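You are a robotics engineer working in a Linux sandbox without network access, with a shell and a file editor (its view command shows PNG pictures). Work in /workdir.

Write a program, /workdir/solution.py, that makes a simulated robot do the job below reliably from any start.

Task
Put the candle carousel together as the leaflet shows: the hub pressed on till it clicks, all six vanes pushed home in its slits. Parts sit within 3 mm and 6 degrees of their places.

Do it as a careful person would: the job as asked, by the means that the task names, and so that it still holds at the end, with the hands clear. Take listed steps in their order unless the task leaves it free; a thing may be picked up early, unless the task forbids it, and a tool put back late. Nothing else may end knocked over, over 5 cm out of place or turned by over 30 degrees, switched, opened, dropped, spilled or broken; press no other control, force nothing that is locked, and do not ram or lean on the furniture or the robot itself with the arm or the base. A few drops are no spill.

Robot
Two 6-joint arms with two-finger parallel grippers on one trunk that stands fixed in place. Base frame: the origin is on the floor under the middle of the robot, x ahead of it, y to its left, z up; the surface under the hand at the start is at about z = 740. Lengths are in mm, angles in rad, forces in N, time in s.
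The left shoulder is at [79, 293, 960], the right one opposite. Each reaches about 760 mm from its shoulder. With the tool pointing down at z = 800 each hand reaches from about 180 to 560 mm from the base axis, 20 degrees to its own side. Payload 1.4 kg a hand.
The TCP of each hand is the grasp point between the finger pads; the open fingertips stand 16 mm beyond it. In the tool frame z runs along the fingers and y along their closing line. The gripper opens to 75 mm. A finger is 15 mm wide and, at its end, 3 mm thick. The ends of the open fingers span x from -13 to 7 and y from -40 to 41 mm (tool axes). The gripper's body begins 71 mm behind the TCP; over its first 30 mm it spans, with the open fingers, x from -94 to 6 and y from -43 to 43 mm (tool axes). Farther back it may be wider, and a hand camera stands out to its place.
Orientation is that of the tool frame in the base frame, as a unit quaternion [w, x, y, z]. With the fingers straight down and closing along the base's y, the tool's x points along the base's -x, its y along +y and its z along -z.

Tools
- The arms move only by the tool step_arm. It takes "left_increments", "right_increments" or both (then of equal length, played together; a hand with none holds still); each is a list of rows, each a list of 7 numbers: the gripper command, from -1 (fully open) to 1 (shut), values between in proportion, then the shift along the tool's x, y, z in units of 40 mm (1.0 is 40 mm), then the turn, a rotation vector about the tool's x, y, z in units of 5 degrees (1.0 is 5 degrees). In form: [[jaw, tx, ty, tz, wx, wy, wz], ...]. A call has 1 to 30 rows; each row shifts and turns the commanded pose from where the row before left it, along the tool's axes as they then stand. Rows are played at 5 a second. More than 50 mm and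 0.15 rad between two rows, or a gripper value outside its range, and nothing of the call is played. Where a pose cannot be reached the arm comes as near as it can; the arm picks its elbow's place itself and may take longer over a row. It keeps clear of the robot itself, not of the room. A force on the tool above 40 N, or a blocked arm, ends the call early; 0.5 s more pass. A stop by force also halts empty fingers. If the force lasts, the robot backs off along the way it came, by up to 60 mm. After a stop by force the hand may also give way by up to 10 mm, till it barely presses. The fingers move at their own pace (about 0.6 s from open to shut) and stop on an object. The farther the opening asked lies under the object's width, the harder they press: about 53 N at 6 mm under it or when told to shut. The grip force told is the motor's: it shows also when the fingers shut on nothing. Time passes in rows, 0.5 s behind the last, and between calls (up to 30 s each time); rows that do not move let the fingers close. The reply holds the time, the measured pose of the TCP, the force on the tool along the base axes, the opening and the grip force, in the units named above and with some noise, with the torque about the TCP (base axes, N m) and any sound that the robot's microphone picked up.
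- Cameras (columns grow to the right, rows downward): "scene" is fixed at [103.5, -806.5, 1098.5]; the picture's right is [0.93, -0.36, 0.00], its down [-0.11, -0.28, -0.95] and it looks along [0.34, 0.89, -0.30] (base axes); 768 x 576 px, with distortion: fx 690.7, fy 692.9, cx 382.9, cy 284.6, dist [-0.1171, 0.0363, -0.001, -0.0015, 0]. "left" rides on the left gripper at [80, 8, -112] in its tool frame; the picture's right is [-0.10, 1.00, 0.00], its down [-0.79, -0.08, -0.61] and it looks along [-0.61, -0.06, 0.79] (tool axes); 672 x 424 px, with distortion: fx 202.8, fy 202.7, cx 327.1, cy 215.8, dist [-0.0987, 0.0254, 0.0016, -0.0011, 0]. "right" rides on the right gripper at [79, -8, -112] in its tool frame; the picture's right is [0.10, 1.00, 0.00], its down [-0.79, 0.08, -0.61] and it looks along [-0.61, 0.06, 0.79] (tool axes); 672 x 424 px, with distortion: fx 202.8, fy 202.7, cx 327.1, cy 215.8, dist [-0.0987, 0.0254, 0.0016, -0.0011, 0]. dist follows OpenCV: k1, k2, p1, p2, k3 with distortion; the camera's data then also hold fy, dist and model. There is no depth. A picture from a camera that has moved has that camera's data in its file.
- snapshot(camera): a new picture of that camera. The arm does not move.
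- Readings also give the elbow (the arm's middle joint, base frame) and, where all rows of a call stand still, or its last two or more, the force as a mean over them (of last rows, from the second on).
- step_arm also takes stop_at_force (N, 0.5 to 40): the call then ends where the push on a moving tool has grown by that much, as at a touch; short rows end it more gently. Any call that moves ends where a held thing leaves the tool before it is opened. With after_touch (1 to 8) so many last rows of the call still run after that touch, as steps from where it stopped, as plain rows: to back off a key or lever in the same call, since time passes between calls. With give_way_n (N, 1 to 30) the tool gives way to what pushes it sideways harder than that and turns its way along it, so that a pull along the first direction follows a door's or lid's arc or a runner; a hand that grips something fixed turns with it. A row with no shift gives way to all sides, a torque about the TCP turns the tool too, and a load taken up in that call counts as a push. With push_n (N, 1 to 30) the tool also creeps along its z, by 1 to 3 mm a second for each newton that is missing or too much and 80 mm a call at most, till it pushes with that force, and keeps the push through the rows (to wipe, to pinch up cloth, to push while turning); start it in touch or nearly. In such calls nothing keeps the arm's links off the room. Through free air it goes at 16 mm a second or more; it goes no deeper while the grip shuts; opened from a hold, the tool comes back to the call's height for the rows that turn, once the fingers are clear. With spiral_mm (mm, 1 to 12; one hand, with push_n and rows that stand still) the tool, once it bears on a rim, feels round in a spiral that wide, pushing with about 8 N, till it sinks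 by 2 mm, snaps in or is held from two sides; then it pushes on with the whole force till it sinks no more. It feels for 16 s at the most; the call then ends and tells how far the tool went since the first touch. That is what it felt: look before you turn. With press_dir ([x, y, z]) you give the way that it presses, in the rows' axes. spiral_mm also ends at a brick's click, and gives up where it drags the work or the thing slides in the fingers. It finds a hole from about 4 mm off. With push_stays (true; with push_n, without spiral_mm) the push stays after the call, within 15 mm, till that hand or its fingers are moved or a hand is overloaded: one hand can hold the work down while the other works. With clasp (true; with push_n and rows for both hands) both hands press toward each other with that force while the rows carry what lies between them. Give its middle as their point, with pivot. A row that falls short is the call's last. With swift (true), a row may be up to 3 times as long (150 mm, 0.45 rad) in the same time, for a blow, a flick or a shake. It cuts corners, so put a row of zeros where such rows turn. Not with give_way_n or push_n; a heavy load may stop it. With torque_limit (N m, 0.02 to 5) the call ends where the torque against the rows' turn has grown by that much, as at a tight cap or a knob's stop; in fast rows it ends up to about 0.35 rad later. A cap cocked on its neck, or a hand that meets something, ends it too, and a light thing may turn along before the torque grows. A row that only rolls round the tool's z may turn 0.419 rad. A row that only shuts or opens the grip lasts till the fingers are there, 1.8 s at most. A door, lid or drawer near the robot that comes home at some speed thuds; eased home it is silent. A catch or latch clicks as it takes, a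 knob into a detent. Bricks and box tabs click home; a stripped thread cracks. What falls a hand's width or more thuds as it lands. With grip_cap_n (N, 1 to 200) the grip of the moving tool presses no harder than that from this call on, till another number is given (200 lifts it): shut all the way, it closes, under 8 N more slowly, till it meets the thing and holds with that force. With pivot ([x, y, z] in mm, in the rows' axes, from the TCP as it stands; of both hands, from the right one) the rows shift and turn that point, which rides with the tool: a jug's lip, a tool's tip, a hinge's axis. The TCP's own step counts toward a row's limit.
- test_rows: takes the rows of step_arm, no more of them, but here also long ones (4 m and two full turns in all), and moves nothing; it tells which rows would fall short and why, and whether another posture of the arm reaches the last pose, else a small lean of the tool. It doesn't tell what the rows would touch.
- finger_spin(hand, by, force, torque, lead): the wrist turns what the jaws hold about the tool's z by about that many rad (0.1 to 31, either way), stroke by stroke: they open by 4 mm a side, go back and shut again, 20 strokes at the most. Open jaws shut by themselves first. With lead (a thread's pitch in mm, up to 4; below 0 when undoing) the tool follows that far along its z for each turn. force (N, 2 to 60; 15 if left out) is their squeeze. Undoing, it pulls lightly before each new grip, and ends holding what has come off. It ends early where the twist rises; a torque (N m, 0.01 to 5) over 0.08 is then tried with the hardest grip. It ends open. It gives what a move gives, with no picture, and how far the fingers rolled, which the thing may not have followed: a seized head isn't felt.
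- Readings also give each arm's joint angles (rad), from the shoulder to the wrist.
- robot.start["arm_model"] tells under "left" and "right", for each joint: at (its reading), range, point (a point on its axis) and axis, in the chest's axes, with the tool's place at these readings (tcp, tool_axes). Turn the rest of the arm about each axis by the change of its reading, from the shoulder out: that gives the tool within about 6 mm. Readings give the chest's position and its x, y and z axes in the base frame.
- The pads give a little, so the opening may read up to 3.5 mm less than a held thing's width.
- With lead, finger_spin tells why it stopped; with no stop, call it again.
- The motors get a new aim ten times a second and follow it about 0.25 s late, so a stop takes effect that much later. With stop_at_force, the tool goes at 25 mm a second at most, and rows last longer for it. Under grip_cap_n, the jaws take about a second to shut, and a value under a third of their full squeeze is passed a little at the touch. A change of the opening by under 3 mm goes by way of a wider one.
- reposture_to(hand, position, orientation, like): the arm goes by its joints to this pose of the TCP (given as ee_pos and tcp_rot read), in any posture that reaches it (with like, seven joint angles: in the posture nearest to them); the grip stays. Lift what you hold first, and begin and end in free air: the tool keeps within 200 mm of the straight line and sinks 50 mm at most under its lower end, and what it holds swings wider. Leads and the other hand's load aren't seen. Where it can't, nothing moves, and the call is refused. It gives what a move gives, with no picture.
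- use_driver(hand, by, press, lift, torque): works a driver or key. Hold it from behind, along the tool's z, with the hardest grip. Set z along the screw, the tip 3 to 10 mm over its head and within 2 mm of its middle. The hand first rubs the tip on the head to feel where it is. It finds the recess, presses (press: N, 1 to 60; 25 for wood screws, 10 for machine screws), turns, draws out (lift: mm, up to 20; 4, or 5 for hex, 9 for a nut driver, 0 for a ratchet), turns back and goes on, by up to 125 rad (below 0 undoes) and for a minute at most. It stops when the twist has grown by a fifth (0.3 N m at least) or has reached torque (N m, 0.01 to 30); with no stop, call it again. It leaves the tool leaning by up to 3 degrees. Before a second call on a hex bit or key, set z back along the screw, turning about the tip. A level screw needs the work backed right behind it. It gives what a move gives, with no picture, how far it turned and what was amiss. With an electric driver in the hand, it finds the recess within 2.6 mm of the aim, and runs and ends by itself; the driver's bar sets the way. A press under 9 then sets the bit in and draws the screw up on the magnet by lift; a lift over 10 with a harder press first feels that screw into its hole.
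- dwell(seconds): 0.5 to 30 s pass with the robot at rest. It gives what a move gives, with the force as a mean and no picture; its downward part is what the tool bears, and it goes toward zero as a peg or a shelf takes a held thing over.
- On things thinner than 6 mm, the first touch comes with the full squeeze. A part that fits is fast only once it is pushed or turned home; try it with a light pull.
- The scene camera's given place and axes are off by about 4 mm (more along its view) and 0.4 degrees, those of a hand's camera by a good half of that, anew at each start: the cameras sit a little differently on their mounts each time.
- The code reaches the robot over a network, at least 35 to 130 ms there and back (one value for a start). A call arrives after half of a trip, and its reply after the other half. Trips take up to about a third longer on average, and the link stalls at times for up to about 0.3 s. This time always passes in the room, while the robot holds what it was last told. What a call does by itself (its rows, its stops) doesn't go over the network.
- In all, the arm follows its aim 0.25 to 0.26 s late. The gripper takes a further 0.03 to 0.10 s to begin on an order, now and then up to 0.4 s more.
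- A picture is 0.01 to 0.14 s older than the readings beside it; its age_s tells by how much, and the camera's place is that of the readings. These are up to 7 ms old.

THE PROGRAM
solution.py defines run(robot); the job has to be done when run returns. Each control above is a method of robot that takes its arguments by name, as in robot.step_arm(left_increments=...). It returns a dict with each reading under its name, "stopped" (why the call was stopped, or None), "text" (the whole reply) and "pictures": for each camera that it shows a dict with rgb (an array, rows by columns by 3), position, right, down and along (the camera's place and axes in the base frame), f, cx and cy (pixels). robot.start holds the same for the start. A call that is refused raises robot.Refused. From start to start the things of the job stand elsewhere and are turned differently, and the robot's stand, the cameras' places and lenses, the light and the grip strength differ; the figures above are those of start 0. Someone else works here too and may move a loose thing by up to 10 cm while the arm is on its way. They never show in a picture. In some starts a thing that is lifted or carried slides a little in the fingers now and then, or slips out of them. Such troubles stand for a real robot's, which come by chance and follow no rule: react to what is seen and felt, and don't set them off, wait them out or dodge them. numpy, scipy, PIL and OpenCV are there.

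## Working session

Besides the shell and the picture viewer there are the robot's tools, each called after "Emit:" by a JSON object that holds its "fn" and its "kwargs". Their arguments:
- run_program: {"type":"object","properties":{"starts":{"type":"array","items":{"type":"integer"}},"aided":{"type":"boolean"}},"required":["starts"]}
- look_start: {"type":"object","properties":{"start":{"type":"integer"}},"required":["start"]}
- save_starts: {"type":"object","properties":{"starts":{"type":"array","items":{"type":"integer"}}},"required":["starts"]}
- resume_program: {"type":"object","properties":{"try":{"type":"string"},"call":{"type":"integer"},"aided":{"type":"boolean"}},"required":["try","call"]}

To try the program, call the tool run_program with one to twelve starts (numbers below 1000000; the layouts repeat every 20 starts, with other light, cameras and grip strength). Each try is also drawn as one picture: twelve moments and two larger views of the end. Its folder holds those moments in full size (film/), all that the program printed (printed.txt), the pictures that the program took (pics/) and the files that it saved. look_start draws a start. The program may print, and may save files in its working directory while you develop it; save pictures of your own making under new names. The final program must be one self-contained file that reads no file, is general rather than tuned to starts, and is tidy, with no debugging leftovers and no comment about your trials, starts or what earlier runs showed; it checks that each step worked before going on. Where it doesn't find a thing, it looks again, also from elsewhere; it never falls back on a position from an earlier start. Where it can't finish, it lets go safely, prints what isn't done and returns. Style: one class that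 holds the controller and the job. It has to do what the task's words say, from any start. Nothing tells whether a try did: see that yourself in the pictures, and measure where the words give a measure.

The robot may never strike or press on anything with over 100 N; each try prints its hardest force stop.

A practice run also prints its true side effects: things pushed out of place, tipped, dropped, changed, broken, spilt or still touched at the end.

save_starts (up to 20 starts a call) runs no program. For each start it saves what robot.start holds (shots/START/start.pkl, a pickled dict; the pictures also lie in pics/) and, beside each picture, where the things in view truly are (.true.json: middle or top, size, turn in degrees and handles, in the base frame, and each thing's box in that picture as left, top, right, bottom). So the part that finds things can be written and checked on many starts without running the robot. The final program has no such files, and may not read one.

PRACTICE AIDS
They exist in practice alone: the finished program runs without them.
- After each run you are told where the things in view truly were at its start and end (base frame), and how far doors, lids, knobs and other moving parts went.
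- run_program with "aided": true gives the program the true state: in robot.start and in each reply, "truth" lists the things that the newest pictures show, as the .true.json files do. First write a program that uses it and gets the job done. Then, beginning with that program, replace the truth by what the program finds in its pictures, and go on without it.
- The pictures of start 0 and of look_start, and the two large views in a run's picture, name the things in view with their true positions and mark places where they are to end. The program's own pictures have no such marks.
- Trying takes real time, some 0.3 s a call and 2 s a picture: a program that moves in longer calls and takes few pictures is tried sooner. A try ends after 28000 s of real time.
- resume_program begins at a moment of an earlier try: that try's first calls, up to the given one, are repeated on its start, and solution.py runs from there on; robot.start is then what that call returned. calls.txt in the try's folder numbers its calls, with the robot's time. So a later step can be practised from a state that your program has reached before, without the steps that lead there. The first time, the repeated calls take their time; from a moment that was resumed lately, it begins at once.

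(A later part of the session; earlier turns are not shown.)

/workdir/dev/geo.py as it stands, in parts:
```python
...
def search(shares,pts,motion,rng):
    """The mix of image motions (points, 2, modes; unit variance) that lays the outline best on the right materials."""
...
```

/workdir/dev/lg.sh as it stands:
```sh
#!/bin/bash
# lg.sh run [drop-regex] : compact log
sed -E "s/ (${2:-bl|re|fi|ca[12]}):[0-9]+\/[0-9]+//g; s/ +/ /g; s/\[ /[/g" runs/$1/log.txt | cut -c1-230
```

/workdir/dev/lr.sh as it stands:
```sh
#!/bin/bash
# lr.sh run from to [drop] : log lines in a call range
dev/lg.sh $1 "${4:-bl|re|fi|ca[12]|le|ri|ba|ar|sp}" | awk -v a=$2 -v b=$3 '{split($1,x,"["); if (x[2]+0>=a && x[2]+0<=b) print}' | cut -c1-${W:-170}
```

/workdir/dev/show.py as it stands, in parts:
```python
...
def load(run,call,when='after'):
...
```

View /workdir/v/m135.png

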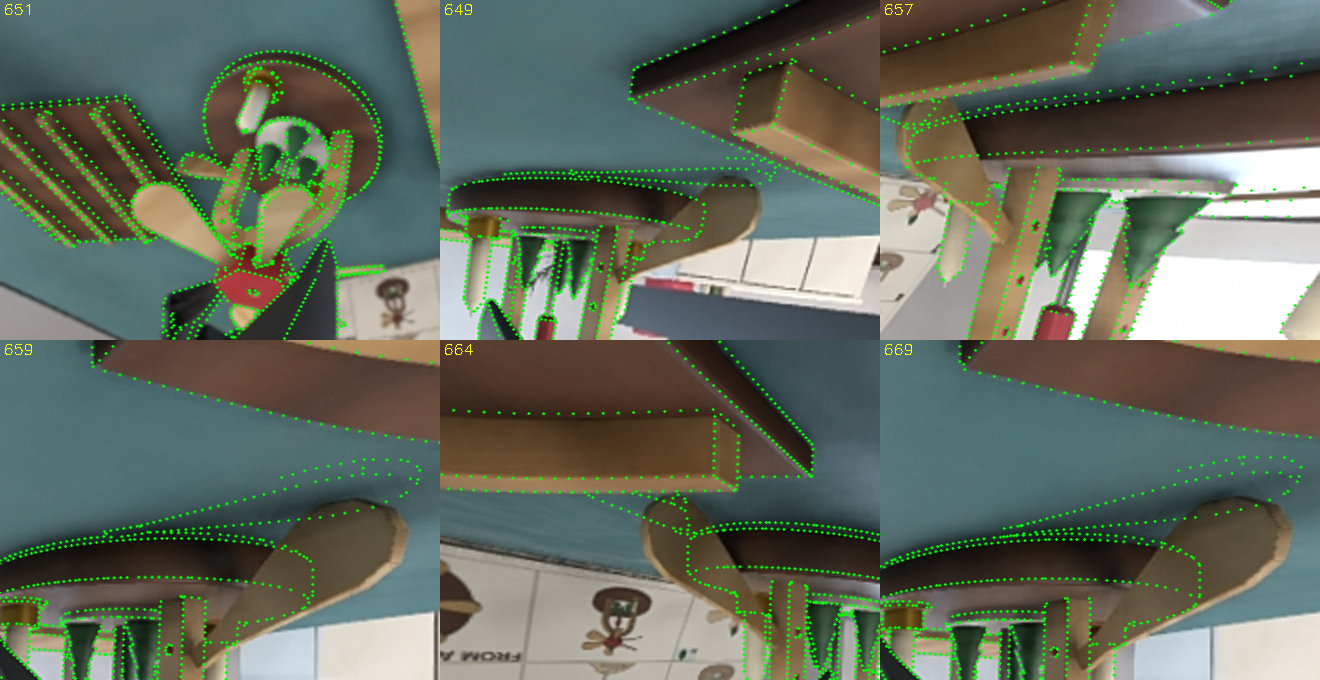

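```bash
cd /workdir; W=200 bash dev/lr.sh 018_start133 345 415; echo; W=200 bash dev/lr.sh 018_start124 318 375
```

```text
[345 t543] look r hu:83/73 va1:32/89 va2:64/89 | va2 [76.3 -44.4 184.1] true[0.4 -1. -0.1] tilt36
[346 t551] travel left [447.5 134.2 1013.2] head -0 lean 19 leeway 0.30
[347 t551] look l hu:106/87 va1:26/93 va2:46/83 va3:21/91 | va2 [76.9 -45.2 184.6] true[-0.1 -0.2 -1.6] tilt36
[349 t554] steer 2 [1. 0.2 0.9] 0.3deg
[350 t554] look r hu:76/69 va1:39/92 va2:64/88 | va2 [63.8 -32.9 184.5] true[0.4 -0.4 -0.5] tilt35
[351 t554] look l hu:108/85 va1:26/93 va2:40/69 va3:21/91 | va2 [63.9 -32.8 184.7] true[0.3 -0.4 -0.7] tilt35
[353 t558] steer 2 [0.4 0.7 -0.2] 0.2deg
[357 t562] push 11.0/1.7 8.5/1.7 6.3/2.4 4.0/1.6 ar[435 22 825]-77/3 va[466 -21 919]-60/33r53.9 va[415 -34 922]-107/35r63.3 hu[438 25 923]-58/3
[358 t562] look r hu:86/77 va1:49/88 va2:61/89 | va2 [48.7 -29. 182.2] true[0.1 0.3 -0.2] tilt35
[359 t562] look l hu:107/91 va1:25/93 va2:34/66 | va2 [48.5 -28.7 182. ] true[0.3 0. -0. ] tilt35
[359 t562] watch vane 2 [0.6 -1.9 10.9 -7.2 8.6 0.9] hub [-3.6 6.8] ar[435 22 825]-77/3 va[466 -21 919]-60/33r53.9 va[415 -34 922]-107/35r63.3 hu[438 25 923]-58/3
[362 t569] steer 2 [-0.5 0.4 -0.1] 0.2deg
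[363 t569] look r hu:75/82 va1:38/86 va2:64/89 | va2 [53. -46.4 183.8] true[-0.2 -0.7 0.2] tilt35
[364 t569] look l hu:98/88 va1:20/93 va2:20/66 | va2 [52.8 -46.4 183.6] true[-0. -0.6 0.4] tilt35
[370 t576] steer 6 [-0.4 -0.9 -1.1] 0.2deg
[375 t581] push 12.5/1.0 10.1/1.1 7.4/0.6 5.5/0.6 3.4/0.1 ar[436 22 824]-77/3 va[462 -26 919]-68/32r54.2 va[408 -31 924]-117/34r64.1 hu[441 24 923]-65/3
[376 t581] look r hu:81/83 va1:47/87 va2:61/88 | va2 [44.9 -35. 183.6] true[-0.6 0.1 0.4] tilt34
[377 t581] look l hu:93/91 va1:23/92 va2:16/67 | va2 [44.8 -34.8 183.5] true[-0.5 -0. 0.5] tilt34
[377 t581] watch vane 2 [-0.2 -1.5 11.7 -5.2 6.5 2. ] hub [-1.6 9.1] ar[436 22 824]-77/3 va[462 -26 919]-68/32r54.2 va[408 -31 924]-117/34r64.1 hu[441 24 923]-65/3
[379 t585] steer 1 [0.1 1.3 0.7] 0.8deg
[380 t585] look r hu:80/78 va1:37/80 va2:65/84 va3:20/87 | va2 [46.3 -52.2 184.4] true[-0. -0.5 0.6] tilt34
[381 t585] look l hu:93/89 va1:30/91 va2:16/67 | va2 [46.5 -52.8 184.7] true[-0.1 0.1 0.3] tilt34
[382 t588] steer 1 [0.1 -0.5 -0.2] 0.3deg
[387 t593] push 12.2/1.2 9.6/0.4 7.7/0.8 6.3/0.6 3.6/0.8 ar[435 21 824]-77/3 va[461 -27 919]-69/32r53.9 va[408 -23 925]-125/33r56.6 hu[441 23 923]-66/3
[388 t593] look r hu:68/82 va1:47/80 va2:57/86 va3:16/84 | va2 [37.1 -32.6 184.5] true[-0.6 -0.4 0.5] tilt33
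[389 t593] look l hu:57/88 | va2 [37.1 -32.7 184.4] true[-0.6 -0.3 0.6] tilt33
[389 t593] watch vane 2 [0.7 -0.2 3.1 -0.8 0.4 0.3] hub [-0.5 8.3] ar[435 21 824]-77/3 va[461 -27 919]-69/32r53.9 va[408 -23 925]-125/33r56.6 hu[441 23 923]-66/3
[389 t593] ===== finish vane 2 real 1180
[393 t597] NOTE ['right hand out of reach, approached as far as the arm can: row 1 (row 1: the arm would meet the other arm; short by 7.0 mm and 0.035 rad)']
[393 t598] TROUBLE the right arm was stopped: out of reach
[393 t598] push 2.0/0.6 0.7/0.6 0.6/0.6 0.6/0.5@2 ar[436 21 824]-77/3 va[460 -27 919]-70/32r53.5 va[409 -20 925]-126/32r53.6 hu[441 23 923]-67/3
[395 t602] ===== recover real 1193
[395 t602] RECOVER ba[432 20 758]-77/0 sp[436 21 835]-67/3 ar[435 21 824]-77/3 fi[399 182 773]-91/0 ca[370 6 794]-122/0 ca[495 34 794]146/0 va[460 -28 918]-70/33r53.9 va[412 -257 762]-126/0 va[409 -21
[397 t607] travel left [271.3 340.2 1029.8] head 0 lean 15 leeway 0.17
[398 t612] travel right [267.8 -342.3 1030.8] head -1 lean 15 leeway 0.22
[399 t614] travel left [350.2 210.6 1020.2] head -15 lean 18 leeway 0.35
[400 t614] look l hu:57/87 va1:18/93 va2:25/91 va4:17/91 va5:15/91 | va2 [34.7 -32.1 183. ] true[0. 0.5 0. ] tilt33
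[402 t619] travel right [347.2 -208.9 1019.7] head 16 lean 18 leeway 0.36
[403 t619] look r hu:51/76 va1:19/93 va2:15/88 va3:19/91 va4:36/92 va5:31/90 va6:27/90 | va2 [35.4 -31.8 182.7] true[-0.6 0.2 0.3] tilt33
[403 t619] ===== pick vane 1 real 1215
[403 t619] grasp vane 1 [-4.6 -0. 60.7] 32 lean 43 0s
[405 t627] travel right [458.4 -65.1 956.3] head 62 lean 43 leeway 0.65
[406 t627] look r hu:82/76 va1:15/92 va2:29/74 | va1 [53.5 16.7 178.6] true[-0.4 -0.2 -0.6] tilt33
[407 t629] steer 1 [0.2 0.1 -0.3] 0.4deg
[408 t629] look r hu:91/80 va1:24/91 va2:21/71 | va1 [53.4 16.7 178.5] true[-0.3 -0.2 -0.5] tilt33
[411 t634] steer 3 [0.3 -0.1 0.1] 0.2deg
[413 t636] ===== finish vane 1 real 1238
[414 t639] swing ar[431 21 825]-78/1 va[464 -18 924]-50/34r52.5 va[411 -28 920]-111/36r53.5 hu[430 22 923]-50/1

[318 t532] look r hu:80/76 va1:59/84 va2:45/90 va3:40/85 va6:17/88 | va1 [41. -57.3 183.6] true[-0. 0.3 -0.6] tilt34
[319 t532] look l hu:103/82 va5:14/72 va6:13/90 | va1 [40.8 -57.4 183.6] true[0.2 0.4 -0.6] tilt34
[325 t540] steer 6 [-0.4 -0.6 -0.8] 0.3deg
[329 t545] push 12.5/1.2 9.3/1.4 6.0/2.5 3.9/1.5 ar[446 81 825]90/3 va[398 45 925]-138/34r65.5 hu[452 82 923]-143/4
[330 t545] look r hu:67/80 va1:57/81 va2:39/90 va3:37/90 | va1 [35.1 -43.9 184.5] true[-0.1 -0.1 0.5] tilt34
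[331 t545] look l hu:101/89 va1:22/77 | va1 [34.9 -43.8 184.5] true[0.1 -0.2 0.5] tilt34
[331 t545] watch vane 1 [-3.6 -4.7 12.8 -1.7 4.7 1.6] hub [-2.3 9.6] ar[446 81 825]90/3 va[398 45 925]-138/34r65.5 hu[452 82 923]-143/4
[333 t550] steer 1 [0.7 0.4 0.6] 0.7deg
[334 t550] look r hu:83/76 va1:60/85 va2:47/90 va3:39/86 va6:16/90 | va1 [44.1 -54.5 183.9] true[0.9 -0.5 0.1] tilt33
[335 t550] look l hu:101/88 va2:14/90 va5:15/78 va6:13/89 | va1 [43.9 -54.2 183.8] true[0.1 -0.8 0.2] tilt33
[343 t560] steer 8 [0.1 -0.7 -1.2] 0.3deg
[348 t565] TROUBLE the right hand cannot reach that far
[348 t565] push 12.1/1.4 10.9/0.5 9.9/0.6 10.0/0.7 4.8/2.1@2 ar[446 82 825]90/3 va[402 49 925]-143/32r60.2 hu[451 84 923]-147/3
[349 t567] ===== recover real 1122
[349 t567] RECOVER ba[442 80 758]-90/0 sp[441 77 835]-143/2 ar[441 78 826]91/2 fi[319 248 773]-96/0 ca[378 80 794]145/0 ca[506 81 794]-144/0 va[392 37 924]-143/33r60.0 va[344 -187 762]-101/0 va[426 -9
[350 t572] travel right [270.4 -341.2 1029.2] head -1 lean 15 leeway 0.20
[351 t576] travel left [350.5 210.1 1019.4] head -16 lean 18 leeway 0.36
[352 t576] look l hu:56/82 va2:19/90 va3:16/90 va4:15/90 va5:14/90 va6:14/91 | va1 [428.2 -151.2 283.7] true[-3.2 0.2 2.3] tilt0
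[352 t576] ===== place vane 1 real 1137
[353 t582] travel right [452.7 -22.5 928.6] head 35 lean 36 leeway 0.92
[354 t582] look r hu:84/71 va1:50/89 va2:61/92 va3:50/93 | va1 [89.6 10.9 184.9] true[0.4 0.1 0.1] tilt33
[355 t591] travel left [310.8 151.2 1024. ] head 15 lean 65 leeway 0.51
[356 t591] look l hu:83/81 va1:31/83 | va1 [90.7 10.8 185.6] true[-0.7 0.2 -0.6] tilt33
[357 t594] steer 1 [-1. -0.9 0.2] 0.4deg
[358 t594] look r hu:83/78 va1:59/88 va2:47/92 va3:39/92 | va1 [71.5 10.3 182.8] true[-0.5 0.7 0.2] tilt34
[359 t594] look l hu:88/82 va1:28/79 | va1 [71.9 10.3 183.1] true[-0.9 0.7 -0.1] tilt34
[361 t597] steer 2 [-0.2 0.6 0.3] 0.2deg
[366 t603] push 11.6/1.0 9.6/1.7 7.1/1.3 4.7/1.7 1.9/2.0 ar[443 81 824]90/1 va[453 26 923]-82/35r55.6 hu[445 81 923]-141/1
[367 t603] look r hu:75/72 va1:55/88 va2:40/92 va3:16/92 | va1 [53.8 11.2 183. ] true[0.2 -0.2 0. ] tilt35
[368 t603] look l hu:87/81 va1:16/81 | va1 [54.3 11.1 183.1] true[-1.3 -0.1 -0.1] tilt35
[368 t603] watch vane 1 [0.5 0.2 3.1 0.8 -0.6 0.9] hub [-1.2 3. ] ar[443 81 824]90/1 va[453 26 923]-82/35r55.6 hu[445 81 923]-141/1
[368 t603] ===== finish vane 1 real 1199
[372 t608] push 1.3/1.5 -0.0/1.1 -1.7/1.4 -3.6/1.4 ar[443 82 826]90/2 va[454 33 923]-81/34r53.8 hu[445 86 923]-139/2
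[373 t608] look r hu:72/71 va1:55/88 va2:36/92 va3:12/92 | va1 [47.1 12.1 183.2] true[-0.1 -0.1 -0.2] tilt34
[374 t608] look l hu:90/80 va1:15/80 | va1 [47.4 12. 183.6] true[-0.4 -0. -0.6] tilt34
[374 t608] watch vane 1 [0.7 0.3 0.8 2.8 -0.7 0.5] hub [-5.3 3.3] ar[443 82 826]90/2 va[454 33 923]-81/34r53.8 hu[445 86 923]-139/2
[375 t613] swing ar[441 81 824]90/1 va[477 45 923]-45/35r53.0 hu[439 82 923]-105/1
```

```bash
cd /workdir; W=190 bash dev/lr.sh 018_start127 236 275 "ca[12]|le|ri|fi|ar|sp"; echo; W=190 bash dev/lr.sh 018_start129 185 235 "ca[12]|le|ri|fi|ar|sp"
```

```text
[236 t363] look l ba:223/75 re:103/66 | ca2 [0.4 -63.9 52.8] true[0.7 0.1 1.2] tilt0
[237 t363] look r ba:95/79 re:297/72 | ca2 [0.3 -63.9 52.9] true[0.8 0.1 1.1] tilt0
[237 t363] DONE candle 2 [0.1 -0.2 -1.1 0.9 0.2 0.3] ar[445 57 824]-100/0 ca[382 68 794]-99/0 ca[508 47 794]-146/0
[237 t363] ===== pick hub real 752
[237 t363] grasp hub [-0. -1.3 20.8] 48 lean 15 1s
[240 t374] travel left [456.7 254.4 832.6] head 13 lean 15 leeway 0.84
[241 t374] look l ba:99/80 bl:167/92 hu:114/9 LOST:hu | hu [195.6 7.5 33.8] true[43.1 67.1 0.2] tilt0
[241 t374] TROUBLE the hub is not where it was
[241 t374] ===== recover real 767
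[241 t374] RECOVER ba[445 57 758]-100/0 sp[445 57 835]-101/0 ar[445 57 824]-100/0 fi[391 225 773]-76/0 ca[382 68 794]-99/0 ca[508 47 794]-146/0 va[360 -199 762]-58/0 va[412 -294 762]-61/0 va
[243 t381] travel left [351.3 211.1 1019.4] head -14 lean 18 leeway 0.33
[244 t381] look l ba:122/87 bl:143/92 hu:58/5 re:42/56 LOST:hu | hu [195.6 7.5 33.8] true[43.1 67.1 0.2] tilt0
[244 t381] find_part hub True [414.4 314.3 759.9 0. -2.8 154.7] 8s
[245 t393] travel right [352.9 -209.6 1019.8] head 13 lean 18 leeway 0.36
[246 t393] look r ba:103/87 bl:70/90 hu:30/76 re:347/86 va1:37/92 va2:35/91 va3:32/92 va4:34/92 va5:28/92 va6:31/91 | hu [238.7 75.5 34.1] true[-0. -0.9 -0.1] tilt0
[246 t393] ===== pick hub real 795
[247 t399] travel left [496.9 408. 828. ] head -45 lean 65 leeway 0.49
[248 t399] look l ba:21/81 bl:174/87 hu:116/85 re:13/67 | hu [238.4 75.7 34.5] true[0.2 -1.1 -0.5] tilt0
[250 t413] travel left [505.3 402.6 818.3] head 121 lean 19 leeway 0.14
[251 t413] look l bl:158/93 hu:128/84 | hu [238.6 75.5 34.3] true[0.1 -1. -0.3] tilt0
[251 t413] grasp hub [1.5 0.9 20.7] 48 lean 20 1s
[253 t422] travel left [393.3 311.8 828.8] head 8 lean 20 leeway 0.93
[254 t422] look l ba:116/76 bl:194/89 hu:116/87 | hu [238.6 75.5 34.2] true[0.1 -0.9 -0.2] tilt0
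[255 t425] steer 1 [-0.4 -0.2 -0.2] 0.4deg
[256 t425] look l ba:86/74 bl:206/87 hu:130/87 | hu [238.7 75.3 34.2] true[0. -0.7 -0.2] tilt0
[259 t430] steer 3 [0.3 0.1 0.1] 0.2deg
[265 t437] look l ba:85/76 bl:223/87 hu:154/85 | hu [238.7 71.7 61.3] true[-0.5 -0.3 -0.3] tilt0
[265 t437] ===== place hub real 861
[266 t443] travel left [446.9 67.1 965.3] head -13 lean 21 leeway 0.42
[267 t443] look l ba:126/86 bl:83/89 hu:152/86 re:303/68 va1:24/77 va2:24/90 va3:35/90 va4:12/88 va5:14/91 va6:19/90 | hu [0.4 0.8 217.5] true[-0.6 0.2 -0.5] tilt1
[268 t452] travel right [446.7 -59.4 1035.1] head 90 lean 65 leeway 0.47
[269 t452] look r bl:100/91 hu:61/78 | hu [0.4 0.9 217.6] true[-0.6 0. -0.6] tilt1
[270 t454] steer 1 [-1.4 -0.2 0.4] 0.4deg
[271 t454] look l ba:151/86 bl:85/90 hu:154/85 re:307/68 va1:22/78 va2:24/89 va3:32/89 va4:13/84 va5:14/91 va6:19/89 | hu [1.1 1.5 200.8] true[-0.3 -0.4 -0.8] tilt1
[272 t454] look r bl:101/90 hu:62/81 | hu [1.1 1.6 200.8] true[-0.3 -0.4 -0.8] tilt1

[185 t323] look l ba:198/83 re:148/83 | ca2 [0.1 -64.1 53.1] true[0. 0.2 0.9] tilt0
[186 t323] look r ba:92/62 bl:37/87 hu:40/75 | ca2 [-0. -64.1 53. ] true[0.1 0.1 1. ] tilt0
[186 t323] DONE candle 2 [-0. -0.1 -1. 0.5 0.3 0.1] ar[391 34 824]-100/0 ca[328 45 794]-44/0 ca[454 23 794]-121/0
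[186 t323] ===== pick hub real 685
[186 t323] grasp hub [-0.8 -0.4 20.9] 48 lean 10 0s
[188 t334] travel left [433.2 264.6 832.7] head -28 lean 11 leeway 0.86
[189 t334] look l ba:159/87 bl:171/92 hu:114/89 re:84/64 | hu [239.1 -7.2 33.9] true[-1. -1.6 0.1] tilt0
[190 t336] steer 1 [-1.2 -0.1 -0.3] 0.7deg
[191 t336] look l ba:147/86 bl:179/91 hu:133/90 re:67/70 | hu [239.1 -7.1 33.9] true[-1. -1.7 0.1] tilt0
[192 t339] steer 1 [-0.3 0.6 -0. ] 0.3deg
[197 t345] look l ba:148/85 bl:162/92 hu:142/88 re:66/71 | hu [241.5 -8.4 60. ] true[-1.2 -1.1 1. ] tilt1
[197 t345] ===== place hub real 718
[198 t345] NOTE stopped in row 13 (left hand): the held thing left the tool; the commanded pose is now the measured one []
[198 t349] TROUBLE the left arm was stopped: stopped in row 13 (left hand): the held thing left the tool; the commanded pose is now the measured one
[198 t349] ===== recover real 725
[198 t349] RECOVER ba[391 34 758]-100/0 sp[391 34 835]-100/0 ar[391 34 824]-100/0 fi[372 216 773]-57/0 ca[328 45 794]-44/0 ca[454 23 794]-121/0 va[407 -181 762]-95/0 va[391 -288 762]-98/0 va
[199 t355] travel right [271.4 -340.3 1029.5] head 1 lean 15 leeway 0.19
[200 t359] travel left [271.9 340.8 1030.6] head 2 lean 15 leeway 0.22
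[202 t363] travel left [347.8 209.6 1020. ] head -16 lean 18 leeway 0.37
[203 t363] look l ba:126/87 bl:131/83 re:172/72 va1:15/91 va2:15/89 va3:12/89 va4:12/90 
[203 t363] find_part hub True [500.1 87.4 738.5 -1.7 -0.6 25. ] 19s
[204 t378] travel right [348.5 -209.3 1020.6] head 15 lean 18 leeway 0.34
[205 t378] look r ba:115/88 bl:75/89 hu:27/81 re:300/89 va1:36/92 va2:33/91 va3:27/91 va4:36/91 va5:34/90 va6:30/89 | hu [77.6 -93. 10.7] true[-0.3 0. 1.3] tilt0
[205 t378] ===== pick hub real 772
[206 t385] travel left [569.6 -14. 805.3] head 30 lean 50 leeway 0.20
[207 t385] look l ba:63/51 bl:15/69 hu:96/69 re:14/53 | hu [77.5 -92.8 11.4] true[-0.2 -0.2 0.6] tilt0
[209 t399] travel left [472.9 212.3 806.9] head 15 lean 50 leeway 0.72
[210 t399] look l ba:41/76 bl:148/86 hu:101/82 | hu [77.3 -92.7 11.2] true[0.1 -0.3 0.8] tilt0
[210 t399] grasp hub [-0.8 -0.4 20.9] 48 lean 10 1s
[213 t415] travel left [491.7 81.5 810.7] head 52 lean 10 leeway 0.51
[214 t415] look l ba:210/78 bl:60/90 hu:115/82 | hu [77.2 -92.7 11.2] true[0.1 -0.3 0.8] tilt0
[215 t418] steer 1 [-1.2 0.4 -0.5] 0.4deg
[216 t418] look l ba:215/76 bl:64/86 hu:119/83 | hu [77.2 -92.6 11.1] true[0.1 -0.4 0.9] tilt0
[217 t421] steer 1 [-0.5 0.2 -0.1] 0.3deg
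[223 t428] look l ba:214/78 bl:81/86 hu:147/86 | hu [80.6 -93.2 33.6] true[-0.2 -0.3 1.4] tilt0
[223 t428] ===== place hub real 849
[227 t440] travel left [396.3 28.6 965.4] head -9 lean 10 leeway 0.22
[228 t440] look l ba:148/90 bl:89/89 hu:146/87 re:263/79 va1:22/89 va2:22/89 va3:24/87 va4:19/90 va5:16/90 va6:16/89 | hu [1.2 -2.4 217.6] true[0.1 0.6 0.4] tilt4
[229 t450] travel right [290.6 -53.9 997.4] head 104 lean 64 leeway 0.43
[230 t450] look r bl:83/89 hu:74/86 | hu [1.2 -2.3 217.3] true[0.2 0.5 -0.3] tilt4
[232 t454] steer 2 [1. 0. 0.1] 0.3deg
[233 t454] look l ba:162/91 bl:94/89 hu:144/88 re:267/79 va1:25/91 va2:24/89 va3:24/88 va4:16/84 va5:16/88 va6:16/87 | hu [-0.9 -1.2 200.6] true[0.1 0. 0.4] tilt1
[234 t454] look r bl:82/89 hu:73/87 | hu [-0.9 -1.4 200.8] true[0.1 0.2 0.2] tilt1
```

```bash
cd /workdir; python3 - <<'E'
import re,glob,numpy as np
np.set_printoptions(precision=1,suppress=True)
for r in sorted(glob.glob('runs/018_*')):
    L=open(r+'/log.txt').read().split('\n'); cur=''
    for i,l in enumerate(L):
        m=re.search(r'===== (\w+) ?(\w*) ?(\d?)',l)
        if m: cur=m.group(1)
        m=re.search(r'watch (vane \d|arch|hub|candle \d|spindle|finial) \[([^\]]*)\]',l)
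        if m and cur=='place':
            v=np.array(m.group(2).split(),float); k=m.group(1)
            lim=dict(v=9.7,a=6.5,h=7.5,c=8.5,s=9.5,f=3.5)[k[0]]
            if v[2]>lim:
                st=[x for x in L[i-6:i] if 'steer' in x][-1].split('steer')[1]
                pu=[x for x in L[i-6:i] if '  push' in x][-1].split('push')[1].split(' ar[')[0]
                tr=re.findall(r'true\[[^\]]*\]',' '.join(L[i-5:i-3]))
                print(r[-3:],l.split()[0],k,v,'| steer',re.sub(' +',' ',st),'|',pu[-70:])
E
```

```text
124 [315 vane 1 [-0.4 -1.3 12.4 -7.   8.6  1.7] | steer  2 [0. 0.6 0.1] 0.3deg |  11.6/0.6 9.1/0.6 5.9/0.8 4.3/0.3
124 [331 vane 1 [-3.6 -4.7 12.8 -1.7  4.7  1.6] | steer  6 [-0.4 -0.6 -0.8] 0.3deg |  12.5/1.2 9.3/1.4 6.0/2.5 3.9/1.5
124 [553 vane 5 [-0.3  0.8 12.5 -0.2  3.1  0.3] | steer  6 [ 0.5 0.4 -0.6] 0.2deg |  12.0/2.3 9.4/3.0 7.6/1.4 6.0/2.2 4.3/1.9
125 [92 arch [ 0.7 -1.5 12.5 -0.  -0.1 -0.4] | steer  1 [-0.1 -0.3 0.2] 0.3deg | .1 16.9/0.5 14.3/1.0 12.1/1.0 11.6/0.8 11.6/0.8@2 11.2/0.7@4 12.3/0.6 
125 [132 arch [ 1.2 -1.6 12.3 -0.6  0.1  0.1] | steer  2 [0.2 0.1 0.3] 0.4deg |  13.6/1.0 12.4/0.8 11.9/1.2 11.7/1.1@2 11.1/0.6@4 11.0/1.0@4 12.3/1.2 
125 [169 arch [-0.4 -1.8 12.5  0.1  0.1 -0.4] | steer  6 [-0.4 -0.3 0.5] 0.2deg |  13.0/1.7 12.4/1.3 12.2/1.3 12.0/1.7@2 11.3/2.2@4 11.2/2.3@4 12.7/1.2 
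125 [362 hub [ 0.3 -2.3 12.3  1.1  0.   0. ] | steer  6 [ 0.1 -0.5 0.7] 0.1deg |  12.5/0.6 12.0/1.0 11.9/0.9@2 11.2/0.6@4 10.9/0.7@4 12.4/0.5 
126 [261 vane 1 [ 0.8 -0.4 10.3 -2.   4.3  1.5] | steer  1 [-0.1 -0.7 0.3] 0.4deg |  11.7/0.2 8.5/0.6 5.4/1.0 2.4/1.2
126 [328 vane 2 [ 0.  -2.5 10.2 -1.2  3.3  0.5] | steer  1 [ 0.2 0.1 -0.3] 0.1deg |  11.9/0.4 9.2/0.4 6.5/1.2 4.8/1.6 3.2/2.0
127 [157 candle 1 [-0.5 -0.8 13.1  0.6 -0.4 -0.1] | steer  6 [ 0.1 -0.4 -0.5] 0.1deg | 3.5/0.5 13.2/0.7 12.1/0.4@2 12.1/0.4@2 11.4/0.6@4 11.3/0.8@4 13.0/0.1 
127 [327 vane 1 [ 0.6  0.8 11.   1.3  2.  -0.5] | steer  6 [ 0.1 -0.2 -0.1] 0.2deg |  13.6/0.7 11.8/0.7 10.3/1.2 8.4/0.4 6.7/0.7 4.7/1.0 3.0/0.9
127 [344 vane 1 [ 0.5  1.4 11.6  2.2  0.9  0.3] | steer  6 [-0.2 -0.5 -0. ] 0.1deg |  12.5/2.2 9.8/1.8 7.3/1.6 4.5/2.0 3.4/1.5
127 [585 vane 6 [-0.3  1.8 12.5  1.1  2.7  0. ] | steer  4 [-0.3 -0.7 0. ] 0.2deg |  12.4/2.8 9.5/2.8 6.8/2.3 3.6/2.4
127 [599 vane 6 [-0.1  0.4 10.4  0.7  1.2  0.9] | steer  4 [-0.2 0.1 0.1] 0.4deg |  11.8/0.7 9.2/1.1 7.0/0.8 4.0/1.0
129 [370 vane 3 [ 0.3  1.  10.3  1.7  0.9 -0.3] | steer  6 [-0.4 -0.5 -0.3] 0.1deg |  12.2/1.2 10.2/2.1 8.9/1.8 6.9/1.2 4.5/1.6 3.5/1.5
130 [289 vane 1 [-2.7 -1.6 12.8 -0.6  4.6  1.3] | steer  6 [-1.1 -0.7 -2.6] 0.4deg |  12.6/1.0 9.9/1.4 7.1/2.1 4.2/2.2
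130 [527 vane 5 [ 0.1  1.  11.1  3.   0.3  0.7] | steer  3 [ 0.1 -0. -0. ] 0.1deg |  11.5/0.5 9.7/0.6 8.8/1.1 8.4/1.1 3.6/2.3@2
132 [110 arch [-1.5 -0.8 11.6  0.   0.4  0.3] | steer  6 [-0.7 -0.2 -1.7] 0.1deg | 3.1@2 12.8/4.0@2 11.6/3.3@2 11.0/3.1@2 10.8/3.1@2 10.5/3.2@4 12.0/1.2 
132 [449 vane 4 [-0.2  0.6 10.2  1.5  1.9 -0.3] | steer  5 [-0.2 -0.4 -0.1] 0.1deg |  11.8/2.2 9.0/1.9 6.8/2.1 5.3/2.1 4.8/2.1 1.8/2.6@2 3.0/1.8
133 [290 vane 1 [-1.6 -2.7 12.6 -0.6  3.7  2.1] | steer  6 [-1.4 0.3 -0.8] 0.5deg |  11.3/1.7 7.7/1.5 4.5/1.4 3.3/1.4
133 [359 vane 2 [ 0.6 -1.9 10.9 -7.2  8.6  0.9] | steer  2 [ 0.4 0.7 -0.2] 0.2deg |  11.0/1.7 8.5/1.7 6.3/2.4 4.0/1.6
133 [377 vane 2 [-0.2 -1.5 11.7 -5.2  6.5  2. ] | steer  6 [-0.4 -0.9 -1.1] 0.2deg |  12.5/1.0 10.1/1.1 7.4/0.6 5.5/0.6 3.4/0.1
134 [279 vane 1 [ 0.3  0.8 11.6  1.   1.6 -0.3] | steer  5 [ 0.4 -0.5 0.1] 0.2deg |  13.2/1.8 10.8/2.2 8.8/2.2 6.4/2.3 3.7/1.4
134 [297 vane 1 [ 0.5  1.6 11.4  1.6  0.7 -0.1] | steer  6 [-0.1 -0.2 -0. ] 0.1deg |  12.2/1.5 9.3/2.9 7.3/2.9 6.2/2.2 4.6/2.0 3.7/2.0
134 [315 vane 1 [ 1.8 -1.4 12.3  1.7  1.8  1.2] | steer  6 [ 1. -0.3 0.8] 0.4deg |  12.0/1.5 9.5/1.4 5.2/1.0 1.8/1.1
135 [105 arch [-0.6  2.3 12.6  0.2  0.1 -0.2] | steer  6 [-0.1 -0.1 -0.3] 0.3deg |  14.2/3.5@2 12.7/1.4 11.9/0.7 11.9/0.7 11.8/1.5@2 11.4/1.7@4 12.2/1.5 
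135 [139 arch [-0.3  2.8 12.9  0.2  0.2 -0.2] | steer  5 [ 0.3 0.2 -0. ] 0.2deg | 3.0@2 13.6/2.6@2 12.0/3.1@2 11.3/3.1@2 11.2/3.3@2 10.9/3.4@4 11.9/2.4 
135 [170 arch [ 0.9  2.5 13.1  0.1  0.   0. ] | steer  2 [-0. -0.2 -0.1] 0.3deg | 3.7@2 14.6/3.0@2 13.1/2.4@2 11.9/3.4@2 11.5/3.4@2 11.0/3.7@4 12.1/1.8 
```

```bash
cd /workdir; python3 - <<'E'
import pickle,glob,numpy as np
f=sorted(glob.glob('runs/018_start124/lk_*.pkl'))[-1]
for t in pickle.load(open(f,'rb'))['truth']:
    if t['name'].endswith(('hub','vane','finial','spindle')): print(t)
E
grep -h "  insp" runs/018_start12[4-7]/log.txt | cut -c1-90
```

```text
{'name': 'tree spindle', 'centre': [442.0, 80.0, 835.0], 'size': [68.0, 68.0, 176.0], 'yaw': 138.0, 'tilt': 0, 'foot_top_z': [747.0, 923.0]}
{'name': 'finial', 'centre': [442.0, 79.0, 946.0], 'size': [17.0, 17.0, 38.0], 'yaw': -117.0, 'tilt': 0, 'foot_top_z': [927.0, 965.0]}
{'name': 'carousel vane', 'centre': [391.0, 64.0, 919.0], 'size': [83.0, 32.0, 4.0], 'yaw': -164.0, 'tilt': 35, 'foot_top_z': [904.0, 934.0]}
{'name': 'carousel vane', 'centre': [493.0, 95.0, 919.0], 'size': [83.0, 32.0, 4.0], 'yaw': 16.0, 'tilt': 35, 'foot_top_z': [904.0, 934.0]}
{'name': 'carousel vane', 'centre': [404.0, 116.0, 920.0], 'size': [83.0, 32.0, 4.0], 'yaw': 136.0, 'tilt': 35, 'foot_top_z': [905.0, 934.0]}
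{'name': 'carousel vane', 'centre': [481.0, 43.0, 919.0], 'size': [83.0, 32.0, 4.0], 'yaw': -44.0, 'tilt': 35, 'foot_top_z': [904.0, 934.0]}
{'name': 'carousel vane', 'centre': [454.0, 131.0, 920.0], 'size': [83.0, 32.0, 4.0], 'yaw': 76.0, 'tilt': 35, 'foot_top_z': [905.0, 934.0]}
{'name': 'carousel vane', 'centre': [430.0, 28.0, 919.0], 'size': [83.0, 32.0, 4.0], 'yaw': -104.0, 'tilt': 35, 'foot_top_z': [904.0, 934.0]}
{'name': 'slotted hub', 'centre': [442.0, 80.0, 923.0], 'size': [48.0, 55.0, 24.0], 'yaw': 138.0, 'tilt': 0, 'foot_top_z': [911.0, 935.0]}
[786 t1280]   insp spindle [  0.1  -0.   -0.3  -0.   -0.3 -87.5]
[786 t1280]   insp arch [ 0.   0.1 -0.3  0.3  0.1  0. ]
[786 t1280]   insp candle 1 [-0.4 -0.3  0.2  0.3 -0.3  0.3]
[786 t1280]   insp candle 2 [-0.  -0.2 -0.9  0.4 -0.2  1.8]
[786 t1280]   insp hub [-0.1  0.1  0.4  0.1  0.1  0.2]
[786 t1280]   insp vane 1 [-0.4  0.8  1.3  6.   3.6 -0.4]
[786 t1280]   insp vane 2 [-0.6  0.6  0.1  5.9  4.   2.4]
[786 t1280]   insp vane 3 [-0.5  0.7  1.1  5.9  3.4  0.2]
[786 t1280]   insp vane 4 [-0.3  0.1  1.1  5.4  3.5 -0. ]
[786 t1280]   insp vane 5 [-0.2  0.7  0.6  5.5  3.2 -0.1]
[786 t1280]   insp vane 6 [-0.7  0.6  0.9  5.4  3.7  2.3]
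[786 t1280]   insp finial [ 0.1  0.1 -0.  -0.   0.5 -0.1]
[809 t1240]   insp spindle [  0.    0.   -0.1   0.2   0.1 -34.3]
[809 t1240]   insp arch [ 0.   0.1 -0.2 -0.2  0.1  0.1]
[809 t1240]   insp candle 1 [-0.2 -0.2 -0.3 -0.3 -0.1  1. ]
[809 t1240]   insp candle 2 [-0.1  0.  -0.6 -0.3 -0.1  0. ]
[809 t1240]   insp hub [0.1 0.  0.4 0.1 0.1 0.6]
[809 t1240]   insp vane 1 [-0.4  0.8  1.2  6.   3.5 -0.1]
[809 t1240]   insp vane 2 [-0.4  0.6  0.7  6.2  3.5  0.8]
[809 t1240]   insp vane 3 [-0.5  0.5  0.9  5.2  3.3  0.4]
[809 t1240]   insp vane 4 [-0.6  0.6  0.9  6.1  3.5  0.7]
[809 t1240]   insp vane 5 [-0.3  0.8  0.6  6.1  3.3  0.7]
[809 t1240]   insp vane 6 [-0.4  0.6  0.9  5.7  3.5 -0.1]
[809 t1240]   insp finial [-0.2  0.1  0.1  0.2 -0.2 -0. ]
[731 t1152]   insp spindle [  0.1  -0.   -0.2   0.4  -0.2 -55.7]
[731 t1152]   insp arch [-0.1 -0.   0.  -0.1 -0.5  0. ]
[731 t1152]   insp candle 1 [-0.4  0.5 -0.3 -0.2  0.3 -0.7]
[731 t1152]   insp candle 2 [ 0.5 -0.2 -0.4 -0.  -0.2  0.9]
[731 t1152]   insp hub [-0.1  0.   0.5  0.   0.1  0.4]
[731 t1152]   insp vane 1 [-0.4  0.8  0.9  5.8  3.2 -0.3]
[731 t1152]   insp vane 2 [-0.3  0.5  1.1  6.2  3.6  0.9]
[731 t1152]   insp vane 3 [-0.5  0.5  1.   5.6  3.5  0.6]
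[731 t1152]   insp vane 4 [-0.5  0.5  0.1  5.3  3.4  0.8]
[731 t1152]   insp vane 5 [-0.2  0.8  0.8  5.8  3.2  0.2]
[731 t1152]   insp vane 6 [-0.5  0.6  0.9  5.5  3.4 -0. ]
[731 t1152]   insp finial [ 0.   0.   0.2  0.1  0.6 -0. ]
[777 t1232]   insp spindle [  0.   -0.1  -0.4  -0.1   0.  -68. ]
[777 t1232]   insp arch [-0.  -0.1 -0.4 -0.  -0.1  0.1]
[777 t1232]   insp candle 1 [-0.2  0.3 -0.1 -0.2 -0.1  2. ]
[777 t1232]   insp candle 2 [ 0.2 -0.6 -0.7  0.5 -0.1  0.5]
[777 t1232]   insp hub [ 0.1 -0.2  0.4  0.2 -0.1  0.5]
[777 t1232]   insp vane 1 [-0.5  0.8  0.8  5.3  3.6  0.1]
[777 t1232]   insp vane 2 [-0.4  0.7  0.9  5.9  3.8  0.8]
[777 t1232]   insp vane 3 [-0.5  0.8  0.8  5.7  3.5  0.1]
[777 t1232]   insp vane 4 [-0.5  0.7  0.3  5.5  3.4  1.6]
[777 t1232]   insp vane 5 [0.2 0.9 0.9 5.5 2.8 0. ]
[777 t1232]   insp vane 6 [-0.6  0.7  0.9  5.3  3.6  1. ]
[777 t1232]   insp finial [ 0.   0.2  0.  -0.1 -0.1 -0. ]
```

```bash
cd /workdir; ls runs/015_start0 | grep -v "lk_\|ck_"; for n in 008 009 010 011 012 013 014 015; do echo "== $n"; cat runs/${n}_start0/printed.txt | cut -c1-250 | head -30; done; ls /tmp/*.py | tr '\n' ' '
```

```text
calls.txt
film
film.png
log.txt
pics
printed.txt
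probe.pkl
rec.pkl
solution.py
== 008
Traceback (most recent call last):
  File "solution.py", line 1165, in run
    try: c = Dev(robot); script(c)
                         ~~~~~~^^^
  File "solution.py", line 1181, in script
    name, seat = c.ps; c.ps = None; s = 'left'
    ^^^^^^^^^^
TypeError: cannot unpack non-iterable NoneType object

calls 376 sim 533.0 real 0
== 009
calls 401 sim 542.3 real 113
== 010
TROUBLE done
calls 451 sim 626.1 real 152
== 011
calls 480 sim 656.9 real 251
== 012
TROUBLE the right hand cannot reach that far
calls 500 sim 686.2 real 303
== 013
TROUBLE the left hand cannot reach that far
calls 431 sim 615.1 real 128
== 014
script
    name = 'vane 1'; r = 'right'; c.grip(name); c.lift(name); seat, home = c.insert(name); c.push(name, home, -3); c.press(name, home, -.5, 0)
                                  ~~~~~~^^^^^^
  File "solution.py", line 1302, in grip
    def grip(s, name): s.check('pick ' + name); s.pushing = name; return super().grip(name)
                       ~~~~~~~^^^^^^^^^^^^^^^^
  File "solution.py", line 1301, in check
    pickle.dump(st, open(f'ck_{s.calls:04d}_{tag.replace(" ", "")}.pkl', 'wb')); s.say('=====', tag, f'real {time.time() - s.t0:.0f}')
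    ~~~~~~~~~~~^^^^^^^^^^^^^^^^^^^^^^^^^^^^^^^^^^^^^^^^^^^^^^^^^^^^^^^^^^^^^^^^
AttributeError: Can't get local object 'script.<locals>.<lambda>'

Traceback (most recent call last):
  File "solution.py", line 1364, in run
    if c: c.check('end'); pickle.dump(c.rec, open('rec.pkl', 'wb')); print('calls', c.calls, 'sim', c.now['time_s'], 'real', round(time.time() - c.t0))
          ~~~~~~~^^^^^^^
  File "solution.py", line 1301, in check
    pickle.dump(st, open(f'ck_{s.calls:04d}_{tag.replace(" ", "")}.pkl', 'wb')); s.say('=====', tag, f'real {time.time() - s.t0:.0f}')
    ~~~~~~~~~~~^^^^^^^^^^^^^^^^^^^^^^^^^^^^^^^^^^^^^^^^^^^^^^^^^^^^^^^^^^^^^^^^
AttributeError: Can't get local object 'script.<locals>.<lambda>'
== 015
calls 1008 sim 1540.3 real 1993
/tmp/a.py /tmp/c1.py /tmp/co.py /tmp/cr.py /tmp/d1.py /tmp/d2.py /tmp/d3.py /tmp/d4.py /tmp/d5.py /tmp/drop.py /tmp/e.py /tmp/e1.py /tmp/e2.py /tmp/ed1.py /tmp/ed2.py /tmp/ed3.py /tmp/fp.py /tmp/full.py /tmp/g1.py /tmp/hh.py /tmp/ja.py /tmp/lw.py /tmp/p.py /tmp/p1.py /tmp/p2.py /tmp/p3.py /tmp/rw.py /tmp/s.py /tmp/sc.py /tmp/sc2.py /tmp/sc3.py /tmp/state.py /tmp/t2.py /tmp/t3.py /tmp/w.py 
```

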